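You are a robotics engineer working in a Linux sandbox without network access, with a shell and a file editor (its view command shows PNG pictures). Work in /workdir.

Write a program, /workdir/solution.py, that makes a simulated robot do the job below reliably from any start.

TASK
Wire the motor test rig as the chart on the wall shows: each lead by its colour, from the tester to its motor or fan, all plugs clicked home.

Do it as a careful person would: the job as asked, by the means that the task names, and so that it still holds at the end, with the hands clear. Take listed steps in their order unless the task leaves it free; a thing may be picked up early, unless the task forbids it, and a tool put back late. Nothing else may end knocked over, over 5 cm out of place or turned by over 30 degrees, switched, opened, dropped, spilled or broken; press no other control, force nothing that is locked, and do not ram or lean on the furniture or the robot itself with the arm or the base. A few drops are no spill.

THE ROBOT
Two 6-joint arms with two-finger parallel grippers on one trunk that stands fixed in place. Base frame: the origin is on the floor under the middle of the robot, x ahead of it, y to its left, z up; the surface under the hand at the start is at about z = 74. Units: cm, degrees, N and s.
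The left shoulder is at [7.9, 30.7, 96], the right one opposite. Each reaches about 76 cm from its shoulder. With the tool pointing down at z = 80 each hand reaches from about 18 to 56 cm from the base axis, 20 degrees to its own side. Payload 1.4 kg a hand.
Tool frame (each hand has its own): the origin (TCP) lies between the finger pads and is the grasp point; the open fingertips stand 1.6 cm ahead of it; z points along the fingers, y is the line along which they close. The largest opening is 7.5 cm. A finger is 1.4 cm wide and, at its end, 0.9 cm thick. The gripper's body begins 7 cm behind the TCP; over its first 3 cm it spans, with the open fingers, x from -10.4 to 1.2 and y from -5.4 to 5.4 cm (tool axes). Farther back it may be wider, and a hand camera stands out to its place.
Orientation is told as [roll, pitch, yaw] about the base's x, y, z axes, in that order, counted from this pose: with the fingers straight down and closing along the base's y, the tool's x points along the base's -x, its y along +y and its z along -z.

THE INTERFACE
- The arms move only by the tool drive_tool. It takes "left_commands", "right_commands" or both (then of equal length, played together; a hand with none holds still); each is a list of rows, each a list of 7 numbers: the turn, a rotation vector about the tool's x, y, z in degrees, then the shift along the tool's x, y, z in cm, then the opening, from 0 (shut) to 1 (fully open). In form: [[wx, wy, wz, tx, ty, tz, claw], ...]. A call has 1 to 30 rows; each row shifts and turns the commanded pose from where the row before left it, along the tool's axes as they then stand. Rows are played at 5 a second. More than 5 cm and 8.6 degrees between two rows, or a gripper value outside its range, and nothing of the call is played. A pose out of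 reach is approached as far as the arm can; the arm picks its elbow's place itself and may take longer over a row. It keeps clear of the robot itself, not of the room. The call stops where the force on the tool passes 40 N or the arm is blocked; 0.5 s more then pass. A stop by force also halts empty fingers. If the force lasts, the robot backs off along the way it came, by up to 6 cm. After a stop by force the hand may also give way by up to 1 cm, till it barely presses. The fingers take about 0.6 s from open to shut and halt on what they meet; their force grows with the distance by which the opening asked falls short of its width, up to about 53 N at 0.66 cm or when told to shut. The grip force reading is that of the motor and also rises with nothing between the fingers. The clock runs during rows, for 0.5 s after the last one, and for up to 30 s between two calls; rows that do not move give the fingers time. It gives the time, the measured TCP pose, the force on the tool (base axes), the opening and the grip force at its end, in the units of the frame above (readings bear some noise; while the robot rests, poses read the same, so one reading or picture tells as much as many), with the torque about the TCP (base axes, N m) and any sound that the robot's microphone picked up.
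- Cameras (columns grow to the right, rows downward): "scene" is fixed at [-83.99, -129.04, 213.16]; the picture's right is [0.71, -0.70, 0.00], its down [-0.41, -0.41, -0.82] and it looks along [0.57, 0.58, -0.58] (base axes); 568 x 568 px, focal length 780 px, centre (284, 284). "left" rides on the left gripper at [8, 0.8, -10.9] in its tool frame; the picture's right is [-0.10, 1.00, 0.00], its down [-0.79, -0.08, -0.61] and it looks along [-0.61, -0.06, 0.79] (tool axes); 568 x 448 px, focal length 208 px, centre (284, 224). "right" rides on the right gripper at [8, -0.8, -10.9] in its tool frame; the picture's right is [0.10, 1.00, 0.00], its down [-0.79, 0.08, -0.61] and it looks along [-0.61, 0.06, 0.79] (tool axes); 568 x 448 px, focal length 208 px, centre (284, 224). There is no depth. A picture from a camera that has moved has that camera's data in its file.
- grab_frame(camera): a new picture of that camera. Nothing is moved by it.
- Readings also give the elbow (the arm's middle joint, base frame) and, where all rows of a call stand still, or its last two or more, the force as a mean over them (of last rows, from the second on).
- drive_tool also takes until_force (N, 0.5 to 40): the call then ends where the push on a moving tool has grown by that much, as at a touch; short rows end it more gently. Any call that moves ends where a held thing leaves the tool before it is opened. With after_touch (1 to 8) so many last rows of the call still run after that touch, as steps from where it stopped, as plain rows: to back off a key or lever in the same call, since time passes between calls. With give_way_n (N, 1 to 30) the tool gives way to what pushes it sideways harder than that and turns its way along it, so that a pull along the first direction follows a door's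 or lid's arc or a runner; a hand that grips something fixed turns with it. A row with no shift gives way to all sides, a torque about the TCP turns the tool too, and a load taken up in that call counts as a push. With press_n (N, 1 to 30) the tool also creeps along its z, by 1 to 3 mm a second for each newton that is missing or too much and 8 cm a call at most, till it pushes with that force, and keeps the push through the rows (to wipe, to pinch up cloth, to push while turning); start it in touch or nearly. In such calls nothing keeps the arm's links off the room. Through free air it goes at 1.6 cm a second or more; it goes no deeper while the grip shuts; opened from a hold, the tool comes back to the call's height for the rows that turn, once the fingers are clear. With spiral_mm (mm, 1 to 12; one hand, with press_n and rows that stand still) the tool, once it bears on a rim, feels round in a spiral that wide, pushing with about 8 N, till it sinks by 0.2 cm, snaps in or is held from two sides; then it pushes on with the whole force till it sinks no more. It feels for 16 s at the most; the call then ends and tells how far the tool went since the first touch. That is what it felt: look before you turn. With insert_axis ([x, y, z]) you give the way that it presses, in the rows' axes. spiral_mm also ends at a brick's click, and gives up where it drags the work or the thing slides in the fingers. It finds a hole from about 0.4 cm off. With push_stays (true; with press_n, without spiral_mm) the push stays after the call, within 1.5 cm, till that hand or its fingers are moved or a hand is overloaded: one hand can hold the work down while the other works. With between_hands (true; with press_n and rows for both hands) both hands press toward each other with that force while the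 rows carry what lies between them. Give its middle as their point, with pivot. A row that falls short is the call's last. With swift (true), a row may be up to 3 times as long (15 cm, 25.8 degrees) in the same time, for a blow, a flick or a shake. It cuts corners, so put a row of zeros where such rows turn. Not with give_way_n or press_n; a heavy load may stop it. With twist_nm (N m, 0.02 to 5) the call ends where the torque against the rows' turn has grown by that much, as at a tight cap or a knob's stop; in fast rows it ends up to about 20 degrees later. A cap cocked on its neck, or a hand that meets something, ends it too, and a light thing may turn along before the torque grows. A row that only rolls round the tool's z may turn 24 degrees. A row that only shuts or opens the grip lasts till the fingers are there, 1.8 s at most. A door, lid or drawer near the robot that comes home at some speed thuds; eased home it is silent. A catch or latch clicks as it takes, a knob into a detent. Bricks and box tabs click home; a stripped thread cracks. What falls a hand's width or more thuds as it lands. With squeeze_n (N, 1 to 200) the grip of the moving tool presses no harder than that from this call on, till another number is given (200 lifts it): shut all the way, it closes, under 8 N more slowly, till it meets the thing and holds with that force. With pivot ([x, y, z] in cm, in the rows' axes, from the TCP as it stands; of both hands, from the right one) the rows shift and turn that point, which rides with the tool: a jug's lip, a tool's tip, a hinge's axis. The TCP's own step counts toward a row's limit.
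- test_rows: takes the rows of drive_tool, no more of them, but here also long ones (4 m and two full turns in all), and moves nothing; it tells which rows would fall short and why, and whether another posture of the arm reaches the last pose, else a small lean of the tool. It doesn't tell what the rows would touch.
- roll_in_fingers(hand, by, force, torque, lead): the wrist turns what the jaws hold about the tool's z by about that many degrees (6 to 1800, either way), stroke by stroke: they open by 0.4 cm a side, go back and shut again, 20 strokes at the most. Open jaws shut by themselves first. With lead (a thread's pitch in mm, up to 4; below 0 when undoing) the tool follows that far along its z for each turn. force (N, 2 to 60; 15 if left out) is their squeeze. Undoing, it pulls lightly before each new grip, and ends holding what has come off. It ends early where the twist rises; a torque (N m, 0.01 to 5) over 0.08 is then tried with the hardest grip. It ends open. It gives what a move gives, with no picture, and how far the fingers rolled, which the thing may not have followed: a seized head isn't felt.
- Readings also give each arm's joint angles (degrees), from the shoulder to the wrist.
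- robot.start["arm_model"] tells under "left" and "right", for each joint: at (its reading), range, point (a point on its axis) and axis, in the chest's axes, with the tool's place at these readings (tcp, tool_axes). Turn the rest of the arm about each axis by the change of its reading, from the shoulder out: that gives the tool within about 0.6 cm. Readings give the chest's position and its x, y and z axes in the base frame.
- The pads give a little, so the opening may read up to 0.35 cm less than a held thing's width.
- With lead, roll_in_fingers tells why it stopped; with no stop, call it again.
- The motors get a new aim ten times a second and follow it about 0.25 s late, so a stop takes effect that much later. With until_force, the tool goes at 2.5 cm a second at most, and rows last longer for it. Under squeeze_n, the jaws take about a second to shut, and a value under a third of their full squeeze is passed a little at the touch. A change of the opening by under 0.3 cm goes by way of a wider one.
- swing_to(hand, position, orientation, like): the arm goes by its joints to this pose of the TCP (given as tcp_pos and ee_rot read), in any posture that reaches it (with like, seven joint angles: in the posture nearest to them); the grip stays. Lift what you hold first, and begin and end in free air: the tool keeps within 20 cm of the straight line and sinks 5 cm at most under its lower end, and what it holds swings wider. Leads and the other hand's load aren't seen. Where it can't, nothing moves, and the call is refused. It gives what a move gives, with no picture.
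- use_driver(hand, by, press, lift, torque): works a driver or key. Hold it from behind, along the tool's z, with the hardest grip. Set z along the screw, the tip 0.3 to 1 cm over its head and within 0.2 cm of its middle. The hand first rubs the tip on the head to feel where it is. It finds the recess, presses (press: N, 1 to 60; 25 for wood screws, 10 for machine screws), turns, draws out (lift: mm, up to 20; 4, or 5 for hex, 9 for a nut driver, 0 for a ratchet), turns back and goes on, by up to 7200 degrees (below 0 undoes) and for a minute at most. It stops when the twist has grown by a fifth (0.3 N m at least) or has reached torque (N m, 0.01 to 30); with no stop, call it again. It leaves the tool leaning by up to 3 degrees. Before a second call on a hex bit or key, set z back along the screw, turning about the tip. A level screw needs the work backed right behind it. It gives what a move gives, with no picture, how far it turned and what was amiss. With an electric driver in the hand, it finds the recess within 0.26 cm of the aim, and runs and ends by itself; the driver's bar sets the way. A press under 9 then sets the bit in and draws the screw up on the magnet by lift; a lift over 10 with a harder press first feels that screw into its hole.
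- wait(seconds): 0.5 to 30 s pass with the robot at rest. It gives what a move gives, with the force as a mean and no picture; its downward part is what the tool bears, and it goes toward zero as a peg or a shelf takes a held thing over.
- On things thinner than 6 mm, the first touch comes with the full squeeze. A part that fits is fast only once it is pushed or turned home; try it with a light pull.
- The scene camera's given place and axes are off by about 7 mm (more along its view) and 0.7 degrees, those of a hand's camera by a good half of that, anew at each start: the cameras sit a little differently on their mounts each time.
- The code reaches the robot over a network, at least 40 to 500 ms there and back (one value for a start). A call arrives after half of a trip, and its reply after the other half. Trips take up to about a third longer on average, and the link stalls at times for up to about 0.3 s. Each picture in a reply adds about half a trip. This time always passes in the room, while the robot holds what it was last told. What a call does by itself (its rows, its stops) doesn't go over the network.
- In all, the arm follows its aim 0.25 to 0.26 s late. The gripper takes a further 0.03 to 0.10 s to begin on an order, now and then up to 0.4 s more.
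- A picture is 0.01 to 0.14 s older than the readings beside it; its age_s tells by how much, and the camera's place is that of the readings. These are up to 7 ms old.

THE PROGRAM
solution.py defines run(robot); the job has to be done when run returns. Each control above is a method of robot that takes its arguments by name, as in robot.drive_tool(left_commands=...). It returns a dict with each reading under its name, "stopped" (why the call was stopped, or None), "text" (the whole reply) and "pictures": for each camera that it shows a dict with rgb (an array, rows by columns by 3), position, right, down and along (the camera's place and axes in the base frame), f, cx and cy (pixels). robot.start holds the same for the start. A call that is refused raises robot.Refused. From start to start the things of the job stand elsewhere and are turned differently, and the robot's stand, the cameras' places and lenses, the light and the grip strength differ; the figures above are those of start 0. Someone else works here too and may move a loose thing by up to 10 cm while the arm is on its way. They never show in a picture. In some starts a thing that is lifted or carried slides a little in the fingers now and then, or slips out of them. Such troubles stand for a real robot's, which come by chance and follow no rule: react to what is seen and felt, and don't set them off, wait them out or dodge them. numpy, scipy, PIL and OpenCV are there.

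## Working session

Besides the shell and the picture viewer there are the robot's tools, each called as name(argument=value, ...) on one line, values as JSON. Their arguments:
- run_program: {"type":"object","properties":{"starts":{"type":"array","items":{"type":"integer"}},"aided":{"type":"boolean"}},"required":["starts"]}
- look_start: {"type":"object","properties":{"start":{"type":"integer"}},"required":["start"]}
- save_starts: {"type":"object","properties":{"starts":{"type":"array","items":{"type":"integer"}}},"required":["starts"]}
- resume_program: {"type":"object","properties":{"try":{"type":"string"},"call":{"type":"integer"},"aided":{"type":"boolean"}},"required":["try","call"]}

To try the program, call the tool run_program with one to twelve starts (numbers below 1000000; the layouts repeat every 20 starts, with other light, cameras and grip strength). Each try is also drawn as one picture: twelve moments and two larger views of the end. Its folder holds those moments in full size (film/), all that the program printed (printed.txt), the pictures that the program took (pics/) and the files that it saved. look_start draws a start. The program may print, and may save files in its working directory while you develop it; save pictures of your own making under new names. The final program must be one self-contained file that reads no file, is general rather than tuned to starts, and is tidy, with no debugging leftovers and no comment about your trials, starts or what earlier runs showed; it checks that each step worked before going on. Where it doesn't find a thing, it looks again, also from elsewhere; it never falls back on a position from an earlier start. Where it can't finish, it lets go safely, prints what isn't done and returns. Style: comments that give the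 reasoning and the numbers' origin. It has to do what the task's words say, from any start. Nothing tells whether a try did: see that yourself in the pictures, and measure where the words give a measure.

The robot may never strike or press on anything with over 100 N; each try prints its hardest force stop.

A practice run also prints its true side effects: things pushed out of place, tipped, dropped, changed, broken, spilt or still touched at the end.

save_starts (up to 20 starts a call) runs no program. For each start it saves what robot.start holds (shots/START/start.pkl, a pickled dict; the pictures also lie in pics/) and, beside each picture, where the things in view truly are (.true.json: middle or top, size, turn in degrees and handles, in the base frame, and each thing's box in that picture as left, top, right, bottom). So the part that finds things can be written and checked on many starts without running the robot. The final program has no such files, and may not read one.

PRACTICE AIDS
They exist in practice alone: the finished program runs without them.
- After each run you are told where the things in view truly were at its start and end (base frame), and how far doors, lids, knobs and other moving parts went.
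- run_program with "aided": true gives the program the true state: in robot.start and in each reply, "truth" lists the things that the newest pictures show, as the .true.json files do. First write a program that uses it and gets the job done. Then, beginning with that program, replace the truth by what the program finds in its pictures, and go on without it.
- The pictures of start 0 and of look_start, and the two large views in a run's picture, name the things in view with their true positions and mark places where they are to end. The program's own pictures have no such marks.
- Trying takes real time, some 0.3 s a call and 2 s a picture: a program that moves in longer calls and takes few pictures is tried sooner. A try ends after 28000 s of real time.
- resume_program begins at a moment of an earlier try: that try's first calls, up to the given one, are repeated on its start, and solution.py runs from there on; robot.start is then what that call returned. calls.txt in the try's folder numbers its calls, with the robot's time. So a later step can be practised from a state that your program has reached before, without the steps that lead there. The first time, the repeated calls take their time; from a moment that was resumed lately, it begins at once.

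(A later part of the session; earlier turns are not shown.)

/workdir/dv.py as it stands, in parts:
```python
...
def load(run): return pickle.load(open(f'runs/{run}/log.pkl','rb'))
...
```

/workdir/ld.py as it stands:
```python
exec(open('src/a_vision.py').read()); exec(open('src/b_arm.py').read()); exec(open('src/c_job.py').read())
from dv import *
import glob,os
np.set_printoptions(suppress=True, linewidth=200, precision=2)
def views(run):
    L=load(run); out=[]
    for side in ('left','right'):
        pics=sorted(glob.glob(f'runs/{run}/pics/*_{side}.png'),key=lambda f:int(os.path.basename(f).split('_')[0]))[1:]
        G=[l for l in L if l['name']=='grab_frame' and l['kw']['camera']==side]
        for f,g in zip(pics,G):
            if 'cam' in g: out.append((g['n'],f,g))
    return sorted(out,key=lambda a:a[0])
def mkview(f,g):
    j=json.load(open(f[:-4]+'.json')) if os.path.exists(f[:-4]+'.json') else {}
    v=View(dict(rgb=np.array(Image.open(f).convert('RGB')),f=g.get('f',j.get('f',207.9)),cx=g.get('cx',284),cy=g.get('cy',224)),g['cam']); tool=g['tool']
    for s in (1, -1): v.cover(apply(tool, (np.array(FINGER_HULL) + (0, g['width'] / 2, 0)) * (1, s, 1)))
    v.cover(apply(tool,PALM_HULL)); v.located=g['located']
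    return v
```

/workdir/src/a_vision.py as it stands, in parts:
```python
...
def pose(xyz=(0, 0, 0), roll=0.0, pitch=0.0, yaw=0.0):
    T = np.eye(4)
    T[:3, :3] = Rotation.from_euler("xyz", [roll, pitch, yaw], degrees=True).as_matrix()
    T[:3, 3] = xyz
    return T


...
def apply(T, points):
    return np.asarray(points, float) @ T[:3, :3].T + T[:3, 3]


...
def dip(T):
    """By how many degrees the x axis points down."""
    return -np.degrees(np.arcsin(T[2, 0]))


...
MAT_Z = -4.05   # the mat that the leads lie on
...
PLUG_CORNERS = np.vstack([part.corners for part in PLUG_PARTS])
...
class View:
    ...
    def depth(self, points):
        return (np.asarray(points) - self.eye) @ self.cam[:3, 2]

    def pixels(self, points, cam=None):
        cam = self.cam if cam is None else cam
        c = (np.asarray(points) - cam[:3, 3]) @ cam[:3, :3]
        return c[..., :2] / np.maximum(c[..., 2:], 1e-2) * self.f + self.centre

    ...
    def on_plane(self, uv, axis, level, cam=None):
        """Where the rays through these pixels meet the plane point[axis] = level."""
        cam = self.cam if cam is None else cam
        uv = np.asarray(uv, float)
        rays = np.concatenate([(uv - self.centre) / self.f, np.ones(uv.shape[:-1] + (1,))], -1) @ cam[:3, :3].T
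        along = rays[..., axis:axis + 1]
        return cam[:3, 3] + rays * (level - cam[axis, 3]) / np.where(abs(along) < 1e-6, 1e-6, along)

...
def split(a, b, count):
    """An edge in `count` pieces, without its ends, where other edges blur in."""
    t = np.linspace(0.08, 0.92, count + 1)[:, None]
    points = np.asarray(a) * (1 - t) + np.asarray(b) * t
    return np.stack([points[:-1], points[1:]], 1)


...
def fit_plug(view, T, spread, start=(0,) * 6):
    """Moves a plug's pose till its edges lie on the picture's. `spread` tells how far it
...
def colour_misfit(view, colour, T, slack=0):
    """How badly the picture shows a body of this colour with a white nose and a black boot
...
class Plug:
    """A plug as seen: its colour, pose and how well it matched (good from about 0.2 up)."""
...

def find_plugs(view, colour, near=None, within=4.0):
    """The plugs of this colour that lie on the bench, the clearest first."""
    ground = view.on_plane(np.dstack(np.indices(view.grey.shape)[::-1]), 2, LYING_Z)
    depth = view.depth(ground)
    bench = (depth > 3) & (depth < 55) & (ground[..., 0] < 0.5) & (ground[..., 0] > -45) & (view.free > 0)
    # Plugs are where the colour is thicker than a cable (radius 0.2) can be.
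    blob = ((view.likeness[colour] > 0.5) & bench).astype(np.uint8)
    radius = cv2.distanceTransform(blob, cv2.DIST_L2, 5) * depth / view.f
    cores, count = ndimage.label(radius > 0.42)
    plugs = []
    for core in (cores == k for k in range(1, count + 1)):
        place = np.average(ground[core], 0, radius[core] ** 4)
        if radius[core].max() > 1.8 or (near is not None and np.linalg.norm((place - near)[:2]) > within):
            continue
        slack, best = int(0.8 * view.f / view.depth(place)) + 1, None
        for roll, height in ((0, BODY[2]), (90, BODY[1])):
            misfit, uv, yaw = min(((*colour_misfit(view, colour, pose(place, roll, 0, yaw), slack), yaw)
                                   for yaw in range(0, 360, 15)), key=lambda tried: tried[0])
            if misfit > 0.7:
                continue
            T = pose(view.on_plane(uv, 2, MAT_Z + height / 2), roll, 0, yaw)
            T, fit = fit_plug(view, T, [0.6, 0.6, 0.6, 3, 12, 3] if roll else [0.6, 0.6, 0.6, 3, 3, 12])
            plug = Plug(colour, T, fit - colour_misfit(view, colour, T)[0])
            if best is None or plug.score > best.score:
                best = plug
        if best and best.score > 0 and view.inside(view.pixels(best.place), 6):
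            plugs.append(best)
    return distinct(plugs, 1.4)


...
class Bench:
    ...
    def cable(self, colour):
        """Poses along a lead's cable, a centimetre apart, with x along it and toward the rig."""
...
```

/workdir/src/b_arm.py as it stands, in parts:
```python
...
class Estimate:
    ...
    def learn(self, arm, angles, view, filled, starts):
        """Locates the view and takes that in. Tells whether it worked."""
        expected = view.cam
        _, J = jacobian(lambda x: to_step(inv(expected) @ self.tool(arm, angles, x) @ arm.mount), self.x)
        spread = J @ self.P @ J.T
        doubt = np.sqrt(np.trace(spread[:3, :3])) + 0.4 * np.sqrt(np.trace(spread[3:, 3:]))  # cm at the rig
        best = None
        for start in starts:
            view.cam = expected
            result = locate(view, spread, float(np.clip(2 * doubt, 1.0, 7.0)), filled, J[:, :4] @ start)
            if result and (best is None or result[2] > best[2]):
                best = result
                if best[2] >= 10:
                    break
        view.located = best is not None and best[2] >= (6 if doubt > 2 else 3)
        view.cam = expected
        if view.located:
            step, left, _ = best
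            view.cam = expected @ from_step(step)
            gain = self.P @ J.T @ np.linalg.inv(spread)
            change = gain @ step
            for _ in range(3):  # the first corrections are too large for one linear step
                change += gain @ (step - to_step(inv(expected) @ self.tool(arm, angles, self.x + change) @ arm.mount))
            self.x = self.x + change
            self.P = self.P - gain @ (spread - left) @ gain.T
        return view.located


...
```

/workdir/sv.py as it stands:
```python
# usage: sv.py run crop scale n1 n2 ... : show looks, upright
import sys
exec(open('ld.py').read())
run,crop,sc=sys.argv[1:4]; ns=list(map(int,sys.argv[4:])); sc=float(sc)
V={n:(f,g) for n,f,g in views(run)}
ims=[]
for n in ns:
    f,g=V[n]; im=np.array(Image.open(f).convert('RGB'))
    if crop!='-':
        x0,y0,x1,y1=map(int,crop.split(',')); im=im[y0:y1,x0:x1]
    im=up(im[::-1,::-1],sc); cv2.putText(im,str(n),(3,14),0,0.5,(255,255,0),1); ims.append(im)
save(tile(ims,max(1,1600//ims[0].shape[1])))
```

```bash
cd /workdir && for s in 1 2 4; do echo == $s; grep -E "^#|lead:|plan" runs/013_start$s/printed.txt | sed -E 's/, \{.*//; s/ +/ /g; s/\[ /[/g; s/ lean/ l/; s/ back [-0-9.]+//; s/ turn 0//; s/\.[0-9]+//g' | cut -c1-100 | head -48; done
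```

```text
== 1
 #14 plan -> (('blue', -34)
#16 t24 shift <right blue [-5 -18 -3] [-1. -1 5. ] s0 l 40> -36
#35 t50 shift <right blue [-7 -17 -3] [-2 -1 40. ] s0 l 20> -31
 #59 plan -> (('white', -3)
#60 t93 shift <right white [-12 1 -2] [-2 -0 35] s0 l 20> -5
 #84 plan -> (('red', 6)
#85 t138 shift <right red [-15 -9 -3] [-2 -1. 34] s0 l 40> 8
#104 t169 shift <right red [-11 -11 -3] [91 -2 -51. ] s0 l 20> 3
red lead: the plug isn't where it was
 #114 plan -> (('red', 6)
#115 t190 shift <right red [-10 -11 -3] [2 -0 -49] s0 l 40> 3
 #139 plan -> (('white', None)
#140 t233 plug_in <right white [-5 -6 -3] [-0 0 -5. ] s0 l 50> ('load', 'FAN')
#162 t265 shift <right white [-9 -10 -2] [86 -1 60] s0 l 20> -7
white lead: the fingers didn't close on the plug alone
 #181 plan -> (('white', None)
#182 t299 shift <right white [-9 -10 -2] [88 -1 67] s0 l 40> -7
white lead: the plug isn't where it was
 #192 plan -> (('white', None)
#193 t323 tug <right white [-10 -15 -3] [0. 0. 56] s0 l 30> [-3 -5 -0. ]
#203 t341 shift <right white [-12 -17 -2] [87 -1 80] s0 l 20> -7
white lead: the fingers didn't close on the plug alone
 #222 plan -> (('white', None)
#223 t372 shift <right white [-12 -17 -3] [86 0 78] s0 l 40> -7
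#241 t402 plug_in <right white [-7 -8 -3] [-3 -1 41] s0 l 50> ('tester', 'FAN')
 #270 plan -> (('blue', None)
#271 t444 plug_in <right blue [-8 -31 -3] [-0 -2. -2] s0 l 50> ('load', 'Z')
#295 t477 plug_in <right blue [-9. -34 -3] [2 -2 -55] s0 l 50> ('tester', 'Z')
 #320 plan -> (('yellow', None)
#321 t518 plug_in <left yellow [-6 18 -3] [-0 -0 4] s0 l 50> ('tester', 'E')
#343 t550 shift <left yellow [-6 12 -3] [87 2. 34] s0 l 20> 2
#371 t591 tug <right yellow [-10 -2 -3] [0. 0. 4] s0 l 30> [-6 -0 -0. ]
#378 t611 inspect
 #394 plan -> (('yellow', None)
#395 t645 shift <right yellow [-7 -5 -3] [85 4 6] s0 l 20> -3
#414 t674 tug <right yellow [-14 0 -3] [0. 0. 2] s0 l 10> [-6 -0 -0. ]
#424 t689 plug_in <right yellow [-13 -0 -3] [2. 3 -18] s0 l 50> ('load', 'E')
#446 t721 shift <right yellow [-11 1 -3] [-2 5 145] s0 l 0> -3
#468 t755 tug <right yellow [-19 -5 -3] [0. 0. -35] s0 l 30> [5 -4 -0. ]
#488 t793 shift <right yellow [-12 -4 -3] [91 1 57] s0 l 20> -3
yellow lead: the plug isn't where it was
 #502 plan -> (('yellow', None)
#503 t821 shift <right yellow [-12 -4 -3] [90 1. 69] s0 l 40> -3
yellow lead: the plug isn't where it was
 #518 plan -> (('yellow', None)
#519 t855 plug_in <right yellow [-11 -5 -3] [0 3 64] s0 l 50> ('tester', 'E')
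yellow lead: the plug isn't where it was
 #535 plan -> (('green', 29)
== 2
 #14 plan -> (('green', 38)
#15 t20 shift <left green [-6 26 -3] [0 0 -27] s0 l 20> 40
#34 t46 shift <left green [-10 24 -3] [1 -1 -34. ] s0 l 20> 35
 #62 plan -> (('yellow', 29)
#63 t89 shift <left yellow [-6 10 -3] [1 -1 21] s0 l 20> 31
#80 t116 shift <left yellow [-8 13 -3] [2 -2 -33] s0 l 20> 26
 #106 plan -> (('yellow', 29)
yellow lead: it lies there already
 #116 plan -> (('blue', -34)
#118 t186 shift <right blue [-12 -17 -3] [-1 -1 10] s0 l 20> -36
#137 t211 shift <right blue [-12 -14 -3] [-6. 0 58. ] s0 l 20> -31
 #165 plan -> (('red', None), set())
#166 t258 plug_in <right red [-5 -15 -3] [-1 -2. 9] s0 l 50> ('tester', 'X')
red lead: the plug didn't click home
 #211 plan -> (('red', None)
#212 t345 plug_in <left red [-6 7 -3] [0 1 21] s0 l 50> ('load', 'X')
#234 t374 shift <left red [-5 -1 -3] [2 -1 -47] s0 l 40> 7
#251 t398 shift <left red [-8 8 -3] [92 -0 -58] s0 l 20> 7
#270 t425 shift <left red [-6 6 -3] [94 -2 -56] s0 l 20> 7
#293 t454 shift <left red [-6 6 -3 ] [94 -2 -55] s0 l 20> 7
#316 t484 shift <left red [-6 6 -3] [94 -2 -57] s0 l 20> 7
#335 t511 shift <left red [-8 6 -3] [94 -2 -67] s0 l 20> 7
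#358 t542 shift <left red [-6 6 -3] [94 -3 -51] s0 l 20> 7
#377 t568 shift <left red [-6 7 -3] [94 -2 -52] s0 l 20> 7
#394 t593 plug_in <left red [-5 7 -3] [2 0 -62] s0 l 50> ('tester', 'X')
 #425 plan -> (('white', None), set())
#426 t638 plug_in <left white [-9 -1 -3] [-1. -2 12] s0 l 50> ('tester', 'FAN')
#449 t670 plug_in <right white [-9 3 -3 ] [-1. -1 44] s0 l 50> ('load', 'FAN')
 #479 plan -> (('blue', None), set())
#480 t712 plug_in <right blue [-8 -31 -3] [1 -1 -5. ] s0 l 50> ('load', 'Z')
#502 t743 plug_in <right blue [-9 -33 -3 ] [1 -2. -51] s0 l 50> ('tester', 'Z')
 #527 plan -> (('yellow', None), set())
#528 t780 plug_in <left yellow [-9 30 -3] [-2 -1 11] s0 l 50> ('tester', 'E')
#561 t838 shift <left yellow [-10 19 -2] [87 -1 68. ] s0 l 20> 9
#581 t874 plug_in <right yellow [-9 9 -3] [-2 -1 55] s0 l 50> ('load', 'E')
 #606 plan -> (('green', None), set())
#607 t914 plug_in <left green [-8 40 -3] [-0 -1 15] s0 l 50> ('load', 'Y')
#633 t949 plug_in <left green [-10 28 -3] [-2 0 71. ] s0 l 50> ('tester', 'Y')
green lead: the plug didn't click home
 #668 plan -> (('green', None)
#669 t1031 plug_in <left green [-10 4 -3] [0 10. -48] s0 l 50> ('tester', 'Y')
green lead: the plug isn't where it was
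 #673 plan -> (('green', None)
#674 t1041 plug_in <left green [-10 4 -4] [0 8 -49. ] s0 l 50> ('tester', 'Y')
green lead: the plug isn't where it was
 #678 plan -> (('green', None)
#679 t1050 shift <left green [-10 4 -4] [0 8 -49] s0 l 0> 3
#700 t1078 shift <left green [-10 4 -4 ] [1 8 -51] s0 l 0> 3
== 4
 #14 plan -> (('blue', -34)
#16 t27 shift <right blue [-12 -22 -3] [-3. -1 3] s0 l 40> -36
#35 t53 shift <right blue [-12 -19 -3] [-5 0 45] s0 l 20> -31
 #60 plan -> (('green', 38)
#61 t93 shift <left green [-5 29 -3] [-1 -0 10] s0 l 40> 40
#80 t119 shift <left green [-6 26 -3] [-1 -1 -20] s0 l 20> 35
 #110 plan -> (('red', 21), set())
#112 t171 shift <right red [-5 -11 -3] [-0 -0 19] s0 l 40> 23
#132 t206 shift <left red [-13 10 -3] [-0 0 15] s0 l 20> 23
#151 t230 shift <left red [-10 -3 -3] [0 -1 -53] s0 l 20> 23
 #180 plan -> (('white', None), set())
#181 t280 plug_in <right white [-5 3 -3] [0 -1 -26] s0 l 50> ('tester', 'FAN')
#203 t309 plug_in <right white [-6 -1 -3] [-2 -1 72] s0 l 50> ('load', 'FAN')
 #235 plan -> (('blue', None), set())
#236 t368 plug_in <right blue [-8 -31 -3] [-0 -0 -7. ] s0 l 50> ('load', 'Z')
#258 t400 plug_in <right blue [-9 -33 -3] [1 -1 -51] s0 l 50> ('tester', 'Z')
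blue lead: the plug didn't click home
 #302 plan -> (('blue', None)
#304 t499 plug_in <right blue [-7 1 -3] [-2 2 59] s0 l 50> ('tester', 'Z')
blue lead: the plug didn't click home
 #343 plan -> (('blue', None), set())
#344 t591 plug_in <left blue [-7 0 -3 ] [-1 0 39] s0 l 50> ('tester', 'Z')
 #373 plan -> (('yellow', None), set())
#374 t628 plug_in <left yellow [-4 13 -3] [2 -2. -28] s0 l 50> ('tester', 'E')
#399 t664 plug_in <right yellow [-9 5 -3] [-2 3 78] s0 l 50> ('load', 'E')
 #428 plan -> (('red', None)
#429 t707 tug <left red [-11 25 -3] [0. 0. -29.] s0 l 10> [-6 3 0. ]
#445 t731 tug <left red [-18 30 -3] [0. 0. -33] s0 l -10> [-4 2 0. ]
#457 t750 shift <left red [-15 29 -3] [0 -0 -30] s0 l 40> 22
red lead: the hand didn't get down to the plug
 #473 plan -> (('red', None)
#474 t776 shift <left red [-15 29 -3] [0 -0 -32] s0 l 20> 22
red lead: the hand didn't get down to the plug
 #488 plan -> (('red', None)
#489 t798 shift <left red [-14 31 -4] [1 2 -6] s0 l 40> 22
red lead: the hand didn't get down to the plug
 #505 plan -> (('red', None)
#506 t824 shift <left red [-15 29 -3] [0 0 -30] s0 l 0> 22
red lead: the fingers rest on something
 #521 plan -> (('red', None)
#522 t845 shift <left red [-14 31 -3] [1 2 -3] s0 l 20> 22
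red lead: the hand didn't get down to the plug
 #542 plan -> (('green', None)
#543 t874 plug_in <left green [-8 40 -3] [-0 0 12] s0 l 50> ('load', 'Y')
#565 t910 plug_in <left green [-9 27 -3] [-2 1. 75] s0 l 50> ('tester', 'Y')
 #595 plan -> (('red', None)
#596 t955 shift <left red [-15 29 -3] [0 0. -30] s0 l -18> 22
red lead: the fingers didn't close on the plug alone
```

```bash
cd /workdir && cat > m1.py <<'E'
exec(open('ld.py').read())
OFF=np.array((50.9,1.23,78.05))
cases=[]
for run in ('011_start1','013_start1','013_start2','013_start4'):
    try: V=views(run)
    except Exception as e: print(run,e); continue
    for n,f,g in V:
        if g.get('held') is not None or not g['located']: continue
        for t in g['r'].get('truth') or []:
            if 'plug' not in t['name']: continue
            p=np.array(t['centre'])-OFF
            if p[2]>-1.5: continue
            d=np.linalg.norm(p-g['cam'][:3,3])
            c=(p-g['cam'][:3,3])@g['cam'][:3,:3]
            uv=c[:2]/c[2]*208+(284,224)
            if d>24 or c[2]<3 or not(15<uv[0]<553 and 15<uv[1]<433): continue
            cases.append((run,n,f,g,t,p,d))
pickle.dump(cases,open('cases.pkl','wb'))
from collections import defaultdict
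G=defaultdict(list)
for run,n,f,g,t,p,d in cases:
    if abs(t['tilt']-90)>5 or p[2]>-3.33: G[run,t['name'][:1],tuple(np.round(p,1)),t['tilt'],t['yaw']+90,tuple(t['foot_top_z'])].append(n)
print(len(cases))
for k,v in G.items(): print(k,v[:5],len(v))
E
python3 m1.py | sed 's/np.float64//g' | cut -c1-140
```

```text
818
('011_start1', 'g', ((-5.5), (12.4), (-3.1)), 110, 75.0, (73.7, 76.1)) [85] 1
('011_start1', 'r', ((-2.1), (7.3), (-3.0)), 65, 35.0, (73.7, 76.4)) [186] 1
('013_start1', 'w', ((-8.8), (-10.8), (-3.2)), 90, 149.0, (74.0, 75.6)) [164, 166, 168] 3
('013_start1', 'w', ((-9.0), (-10.8), (-3.2)), 90, 103.0, (74.0, 75.6)) [184, 195] 2
('013_start1', 'w', ((-12.2), (-17.2), (-3.2)), 90, 104.0, (74.0, 75.6)) [205, 207, 209, 211, 225] 7
('013_start1', 'y', ((-6.8), (12.5), (-3.1)), 86, -56.0, (73.9, 75.8)) [345, 347, 349] 3
('013_start1', 'g', ((-10.0), (26.4), (-3.3)), 96, -85.0, (73.9, 75.5)) [347] 1
('013_start1', 'g', ((-12.8), (13.9), (-3.2)), 90, 230.0, (74.0, 75.6)) [373] 1
('013_start1', 'g', ((-11.3), (14.0), (-3.1)), 87, -22.0, (74.0, 75.8)) [373] 1
('013_start1', 'y', ((-10.5), (5.7), (-2.2)), 36, 2.0, (73.7, 77.9)) [373] 1
('013_start1', 'y', ((-7.6), (-5.4), (-2.8)), 72, -57.0, (73.7, 76.7)) [380, 397, 399] 3
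('013_start1', 'y', ((-11.5), (5.5), (-2.6)), 59, -12.0, (73.6, 77.2)) [397, 399, 401, 403] 4
('013_start1', 'y', ((-7.5), (-5.6), (-3.0)), 78, -87.0, (73.8, 76.2)) [401, 403] 2
('013_start1', 'y', ((-13.6), (-0.6), (-3.3)), 83, -20.0, (73.9, 75.6)) [426, 428, 430] 3
('013_start1', 'y', ((-14.0), (3.6), (-3.2)), 89, -29.0, (74.0, 75.6)) [426, 428, 430] 3
('013_start1', 'g', ((-12.5), (10.0), (-3.1)), 86, 66.0, (73.9, 75.8)) [448, 450] 2
('013_start1', 'y', ((-11.0), (1.4), (-3.0)), 67, -44.0, (73.7, 76.3)) [448, 450] 2
('013_start1', 'g', ((-14.6), (10.3), (-3.2)), 90, 94.0, (74.0, 75.6)) [450] 1
('013_start1', 'y', ((-16.4), (-1.6), (-3.1)), 90, 218.0, (74.0, 75.7)) [470] 1
('013_start1', 'y', ((-12.7), (-4.4), (-2.6)), 61, 239.0, (73.6, 77.1)) [490, 505, 521, 538] 4
('013_start1', 'g', ((-12.1), (5.5), (-3.2)), 79, 94.0, (73.9, 75.7)) [538] 1
('013_start1', 'y', ((-14.1), (-5.3), (-3.1)), 90, 219.0, (74.0, 75.9)) [553] 1
('013_start1', 'g', ((-11.8), (-0.3), (-3.1)), 80, 102.0, (73.9, 75.9)) [571] 1
('013_start1', 'g', ((-9.9), (-0.1), (-2.8)), 79, 74.0, (74.1, 76.3)) [571] 1
('013_start1', 'y', ((-14.4), (-5.3), (-3.1)), 90, 221.0, (74.0, 75.9)) [571] 1
('013_start1', 'y', ((-14.8), (-12.5), (-3.1)), 90, 249.0, (74.0, 75.8)) [592] 1
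('013_start1', 'g', ((-7.0), (-16.9), (-3.0)), 64, 266.0, (73.7, 76.5)) [756] 1
('013_start1', 'g', ((-12.2), (-15.7), (-3.0)), 82, -52.0, (73.9, 76.1)) [756] 1
('013_start1', 'g', ((-16.6), (-6.3), (-3.0)), 90, 268.0, (74.0, 75.9)) [785, 787] 2
('013_start1', 'g', ((-13.3), (-15.8), (-2.0)), 8, 259.0, (73.9, 78.0)) [787] 1
('013_start1', 'g', ((-10.3), (0.4), (-3.0)), 99, 28.0, (73.9, 76.2)) [806, 808] 2
('013_start1', 'g', ((-10.1), (0.6), (-3.0)), 107, -20.0, (73.7, 76.4)) [810] 1
('013_start1', 'g', ((-13.8), (-14.9), (-2.8)), 69, 212.0, (73.7, 76.6)) [844] 1
('013_start1', 'g', ((-10.7), (1.0), (-3.2)), 90, 75.0, (74.0, 75.5)) [891] 1
('013_start1', 'g', ((-13.8), (-15.1), (-3.2)), 90, 197.0, (74.0, 75.6)) [902] 1
('013_start1', 'g', ((-13.8), (-15.1), (-3.2)), 90, 199.0, (74.0, 75.6)) [906] 1
('013_start1', 'g', ((-13.8), (-15.1), (-3.2)), 90, 206.0, (74.0, 75.6)) [908] 1
('013_start1', 'g', ((-13.8), (-15.1), (-3.2)), 90, 212.0, (74.0, 75.6)) [910] 1
('013_start1', 'g', ((-15.2), (-11.3), (-3.0)), 90, 68.0, (74.0, 76.0)) [946] 1
('013_start1', 'g', ((-15.1), (-12.1), (-3.2)), 90, 35.0, (74.0, 75.6)) [962, 964, 966] 3
('013_start1', 'g', ((-9.7), (-3.0), (-3.0)), 80, 8.0, (73.9, 76.4)) [988] 1
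('013_start1', 'g', ((-17.0), (-1.3), (-3.2)), 100, 206.0, (73.8, 75.7)) [988] 1
('013_start1', 'g', ((-9.7), (-2.8), (-3.0)), 76, 7.0, (73.8, 76.4)) [999] 1
('013_start1', 'g', ((-12.6), (-1.7), (-2.8)), 76, 139.0, (73.8, 76.6)) [1058] 1
('013_start1', 'g', ((-12.8), (-1.9), (-3.0)), 90, 40.0, (74.0, 75.9)) [1111, 1113] 2
('013_start1', 'g', ((-12.8), (-1.9), (-3.1)), 90, 40.0, (74.0, 75.9)) [1115] 1
('013_start1', 'g', ((-12.8), (-1.8), (-3.1)), 90, 40.0, (74.0, 75.8)) [1117] 1
('013_start1', 'g', ((-12.8), (-1.9), (-3.1)), 90, 41.0, (74.0, 75.9)) [1119] 1
('013_start1', 'g', ((-14.0), (-1.7), (-2.8)), 77, 210.0, (73.8, 76.5)) [1143, 1145] 2
('013_start1', 'g', ((-11.1), (-3.1), (-2.3)), 37, 237.0, (73.8, 77.6)) [1173, 1175, 1177] 3
('013_start1', 'g', ((-11.2), (-3.1), (-2.3)), 38, 237.0, (73.8, 77.7)) [1201, 1203, 1205] 3
('013_start1', 'g', ((-11.2), (-3.1), (-2.3)), 38, 238.0, (73.8, 77.7)) [1207] 1
('013_start1', 'g', ((-11.2), (-3.1), (-2.3)), 37, 238.0, (73.8, 77.7)) [1209] 1
('013_start1', 'g', ((-8.7), (-1.3), (-2.8)), 71, 238.0, (73.7, 76.9)) [1238] 1
('013_start1', 'g', ((-13.7), (-2.3), (-2.8)), 79, 259.0, (73.8, 76.5)) [1259] 1
('013_start2', 'b', ((-12.8), (-14.9), (-3.1)), 87, 56.0, (74.0, 75.8)) [139, 141, 143] 3
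('013_start2', 'r', ((-7.7), (-3.6), (-3.1)), 77, -41.0, (73.8, 76.0)) [214, 216, 218] 3
('013_start2', 'r', ((-8.3), (8.6), (-3.2)), 90, 270.0, (74.0, 75.6)) [253, 255] 2
('013_start2', 'r', ((-6.4), (6.6), (-3.2)), 90, -84.0, (74.0, 75.6)) [272, 274, 276, 278, 280] 5
('013_start2', 'r', ((-6.3), (6.6), (-3.2)), 90, -83.0, (74.0, 75.6)) [295, 297, 299, 301, 303] 5
('013_start2', 'r', ((-6.5), (6.6), (-3.2)), 90, -80.0, (74.0, 75.6)) [318, 320, 322] 3
('013_start2', 'r', ((-8.5), (6.3), (-3.2)), 90, 269.0, (74.0, 75.6)) [337, 339, 341, 343, 345] 5
('013_start2', 'r', ((-6.7), (6.6), (-3.2)), 90, 266.0, (74.0, 75.6)) [360, 362, 364] 3
('013_start2', 'r', ((-6.5), (7.0), (-3.2)), 90, -82.0, (74.0, 75.6)) [379, 381, 383] 3
('013_start2', 'y', ((-10.2), (19.8), (-3.2)), 92, 158.0, (74.0, 75.7)) [563] 1
('013_start2', 'y', ((-10.3), (19.8), (-3.1)), 94, 160.0, (73.9, 75.8)) [565] 1
('013_start2', 'g', ((-10.8), (4.3), (-3.0)), 69, -43.0, (73.7, 76.3)) [671, 676, 681] 3
('013_start2', 'g', ((-11.0), (4.4), (-3.0)), 68, -44.0, (73.7, 76.3)) [702] 1
('013_start2', 'g', ((-10.6), (4.5), (-3.0)), 68, -42.0, (73.7, 76.3)) [719, 724] 2
('013_start2', 'g', ((-11.3), (6.4), (-3.0)), 67, -44.0, (73.7, 76.3)) [733, 741, 749, 756] 4
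('013_start2', 'g', ((-12.9), (6.7), (-3.0)), 67, -56.0, (73.7, 76.3)) [767, 775] 2
('013_start2', 'g', ((-10.2), (5.9), (-3.1)), 75, -27.0, (73.8, 75.9)) [827] 1
('013_start4', 'b', ((-12.6), (-19.4), (-3.0)), 88, 46.0, (74.2, 75.7)) [37, 39, 41] 3
('013_start4', 'b', ((-8.0), (1.4), (-3.3)), 83, 56.0, (73.9, 75.6)) [306, 308, 310] 3
('013_start4', 'r', ((-14.6), (31.2), (-3.3)), 84, -5.0, (73.9, 75.5)) [459, 461] 2
('013_start4', 'r', ((-14.6), (31.2), (-3.3)), 84, -4.0, (73.9, 75.5)) [491, 493] 2
('013_start4', 'r', ((-9.4), (19.5), (-3.1)), 90, 147.0, (74.0, 75.8)) [769] 1
```

```bash
cd /workdir && cp -r src src_v2 && python3 - <<'E'
s=open('src/a_vision.py').read()
old=s[s.index("        slack, best = int(0.8 * view.f / view.depth(place)) + 1, None"):s.index("        if best and best.score > 0 and view.inside")]
new='''        best = None
        for roll, pitch in LYING + PROPPED:
            if (roll, pitch) in PROPPED and best and best.score > 0.45:
                break
            plug = match_plug(view, colour, view.pixels(place), roll, pitch)
            if plug and (best is None or plug.score > best.score + 0.06 * ((roll, pitch) in PROPPED)):
                best = plug
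'''
s=s.replace(old,new)
s=s.replace('''def find_plugs(view, colour, near=None, within=4.0):''','''# Roll and pitch in which a plug is looked for: flat or on its side, else propped up by a cable.
LYING = ((0, 0), (90, 0))
PROPPED = ((0, 20), (90, 20), (0, -15), (35, 0), (-35, 0), (0, 45), (90, 45))


def match_plug(view, colour, uv, roll, pitch):
    """The plug that rests on the mat near this pixel in about this attitude, or None."""
    height = MAT_Z - apply(pose(roll=roll, pitch=pitch), PLUG_CORNERS)[:, 2].min()
    place = view.on_plane(uv, 2, height)
    slack = int(0.8 * view.f / view.depth(place)) + 1
    misfit, uv, yaw = min(((*colour_misfit(view, colour, pose(place, roll, pitch, yaw), slack), yaw)
                           for yaw in range(0, 360, 15)), key=lambda tried: tried[0])
    if misfit > 0.7:
        return None
    turns = (8, 8, 12) if (roll, pitch) in PROPPED else (3, 12, 3) if roll else (3, 3, 12)
    T, fit = fit_plug(view, pose(view.on_plane(uv, 2, height), roll, pitch, yaw), (0.6, 0.6, 0.6, *turns))
    return Plug(colour, T, fit - colour_misfit(view, colour, T)[0])


def find_plugs(view, colour, near=None, within=4.0):''')
open('src/a_vision.py','w').write(s)
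E
cat > m2.py <<'E'
exec(open('ld.py').read())
import time,sys
if len(sys.argv)>1: PROPPED=()
cases=pickle.load(open('cases.pkl','rb'))
seen=set();res=[];t0=time.time()
for run,n,f,g,t,p,d in cases:
    odd=abs(t['tilt']-90)>8
    key=(run,t['name'],tuple(np.round(p)),t['tilt'],round(d/5))
    if key in seen or (not odd and len(seen)%3): 
        seen.add(key); continue
    seen.add(key)
    if g['width']<3.0: continue
    v=mkview(f,g)
    uv=v.pixels(p).round().astype(int)
    if not v.free[uv[1],uv[0]]: continue
    ps=find_plugs(v,t['name'].split()[0],p,2.5)
    b=min(ps,key=lambda q:np.linalg.norm(q.place-p),default=None)
    res.append((odd,b is not None,b and b.score,b and dip(b.T)-(90-t['tilt']), b and np.linalg.norm(b.place-p)))
    if odd or b is None or abs(dip(b.T))>8: print(run[-6:],n,t['name'][0],'d%.0f'%d,'true dip',90-t['tilt'],'->',b and 's%.2f dip %.0f side %d err %s'%(b.score,dip(b.T),b.on_side,(b.place-p).round(1)))
print(len(res),sum(r[0] for r in res),time.time()-t0)
fl=[r for r in res if not r[0] and r[1]]
print('flat: score',np.percentile([r[2] for r in fl],[5,25,50]),'dip err',np.percentile([abs(r[3]) for r in fl],[50,90,98]))
E
python3 m2.py
```

```text
start1 68 g d20 true dip 3 -> None
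start1 545 w d17 true dip 0 -> None
start1 380 y d21 true dip 18 -> s0.41 dip 18 side 1 err [-0.1 -0.  -0.1]
start1 397 y d21 true dip 31 -> None
start1 448 y d20 true dip 23 -> s0.38 dip 23 side 0 err [-0.1 -0.  -0.1]
start1 490 y d18 true dip 29 -> s0.07 dip 25 side 0 err [ 0.2  0.6 -0.8]
start1 505 y d17 true dip 29 -> s0.05 dip 25 side 0 err [-0.1  1.1 -0.7]
start1 756 g d17 true dip 26 -> s0.30 dip 47 side 0 err [ 0.   0.4 -0.4]
start1 806 g d19 true dip -9 -> None
start1 844 g d18 true dip 21 -> s0.06 dip 22 side 1 err [-0.3  0.1  0.2]
start1 999 g d23 true dip 14 -> s0.43 dip 18 side 0 err [ 0.2  0.  -0.2]
start1 1143 g d16 true dip 13 -> None
start1 1173 g d15 true dip 53 -> None
start1 1201 g d21 true dip 52 -> None
start2 214 r d16 true dip 13 -> s0.13 dip 9 side 0 err [ 0.3 -0.2 -0.3]
start2 671 g d14 true dip 21 -> s0.16 dip 20 side 0 err [ 0.   0.  -0.1]
start2 681 g d19 true dip 21 -> s0.48 dip 20 side 0 err [ 0.1 -0.1 -0.5]
start2 702 g d19 true dip 22 -> s0.43 dip 20 side 0 err [ 0.1 -0.2 -0.6]
start2 719 g d14 true dip 22 -> s0.15 dip 22 side 0 err [-0.2  0.2  0. ]
start2 733 g d14 true dip 23 -> s0.05 dip 21 side 0 err [-0.1  0.2  0. ]
start2 767 g d15 true dip 23 -> s0.02 dip 21 side 0 err [-0.2  0.4  0.2]
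start2 827 g d24 true dip 15 -> s0.33 dip 13 side 0 err [ 0.1 -0.2 -0.4]
70 20 212.2165288925171
flat: score [0.04 0.21 0.37] dip err [0.86 2.45 5.17]
```

```bash
cd /workdir && python3 sv.py 013_start2 120,40,440,330 1.6 671 681 214 && cp view/a.png view/b.png && python3 sv.py 013_start1 100,20,468,330 1.4 397 490 1143 1173 448 806; uptime
```

```text
 11:39:13 up  3:05,  0 users,  load average: 0.88, 0.60, 0.41
```

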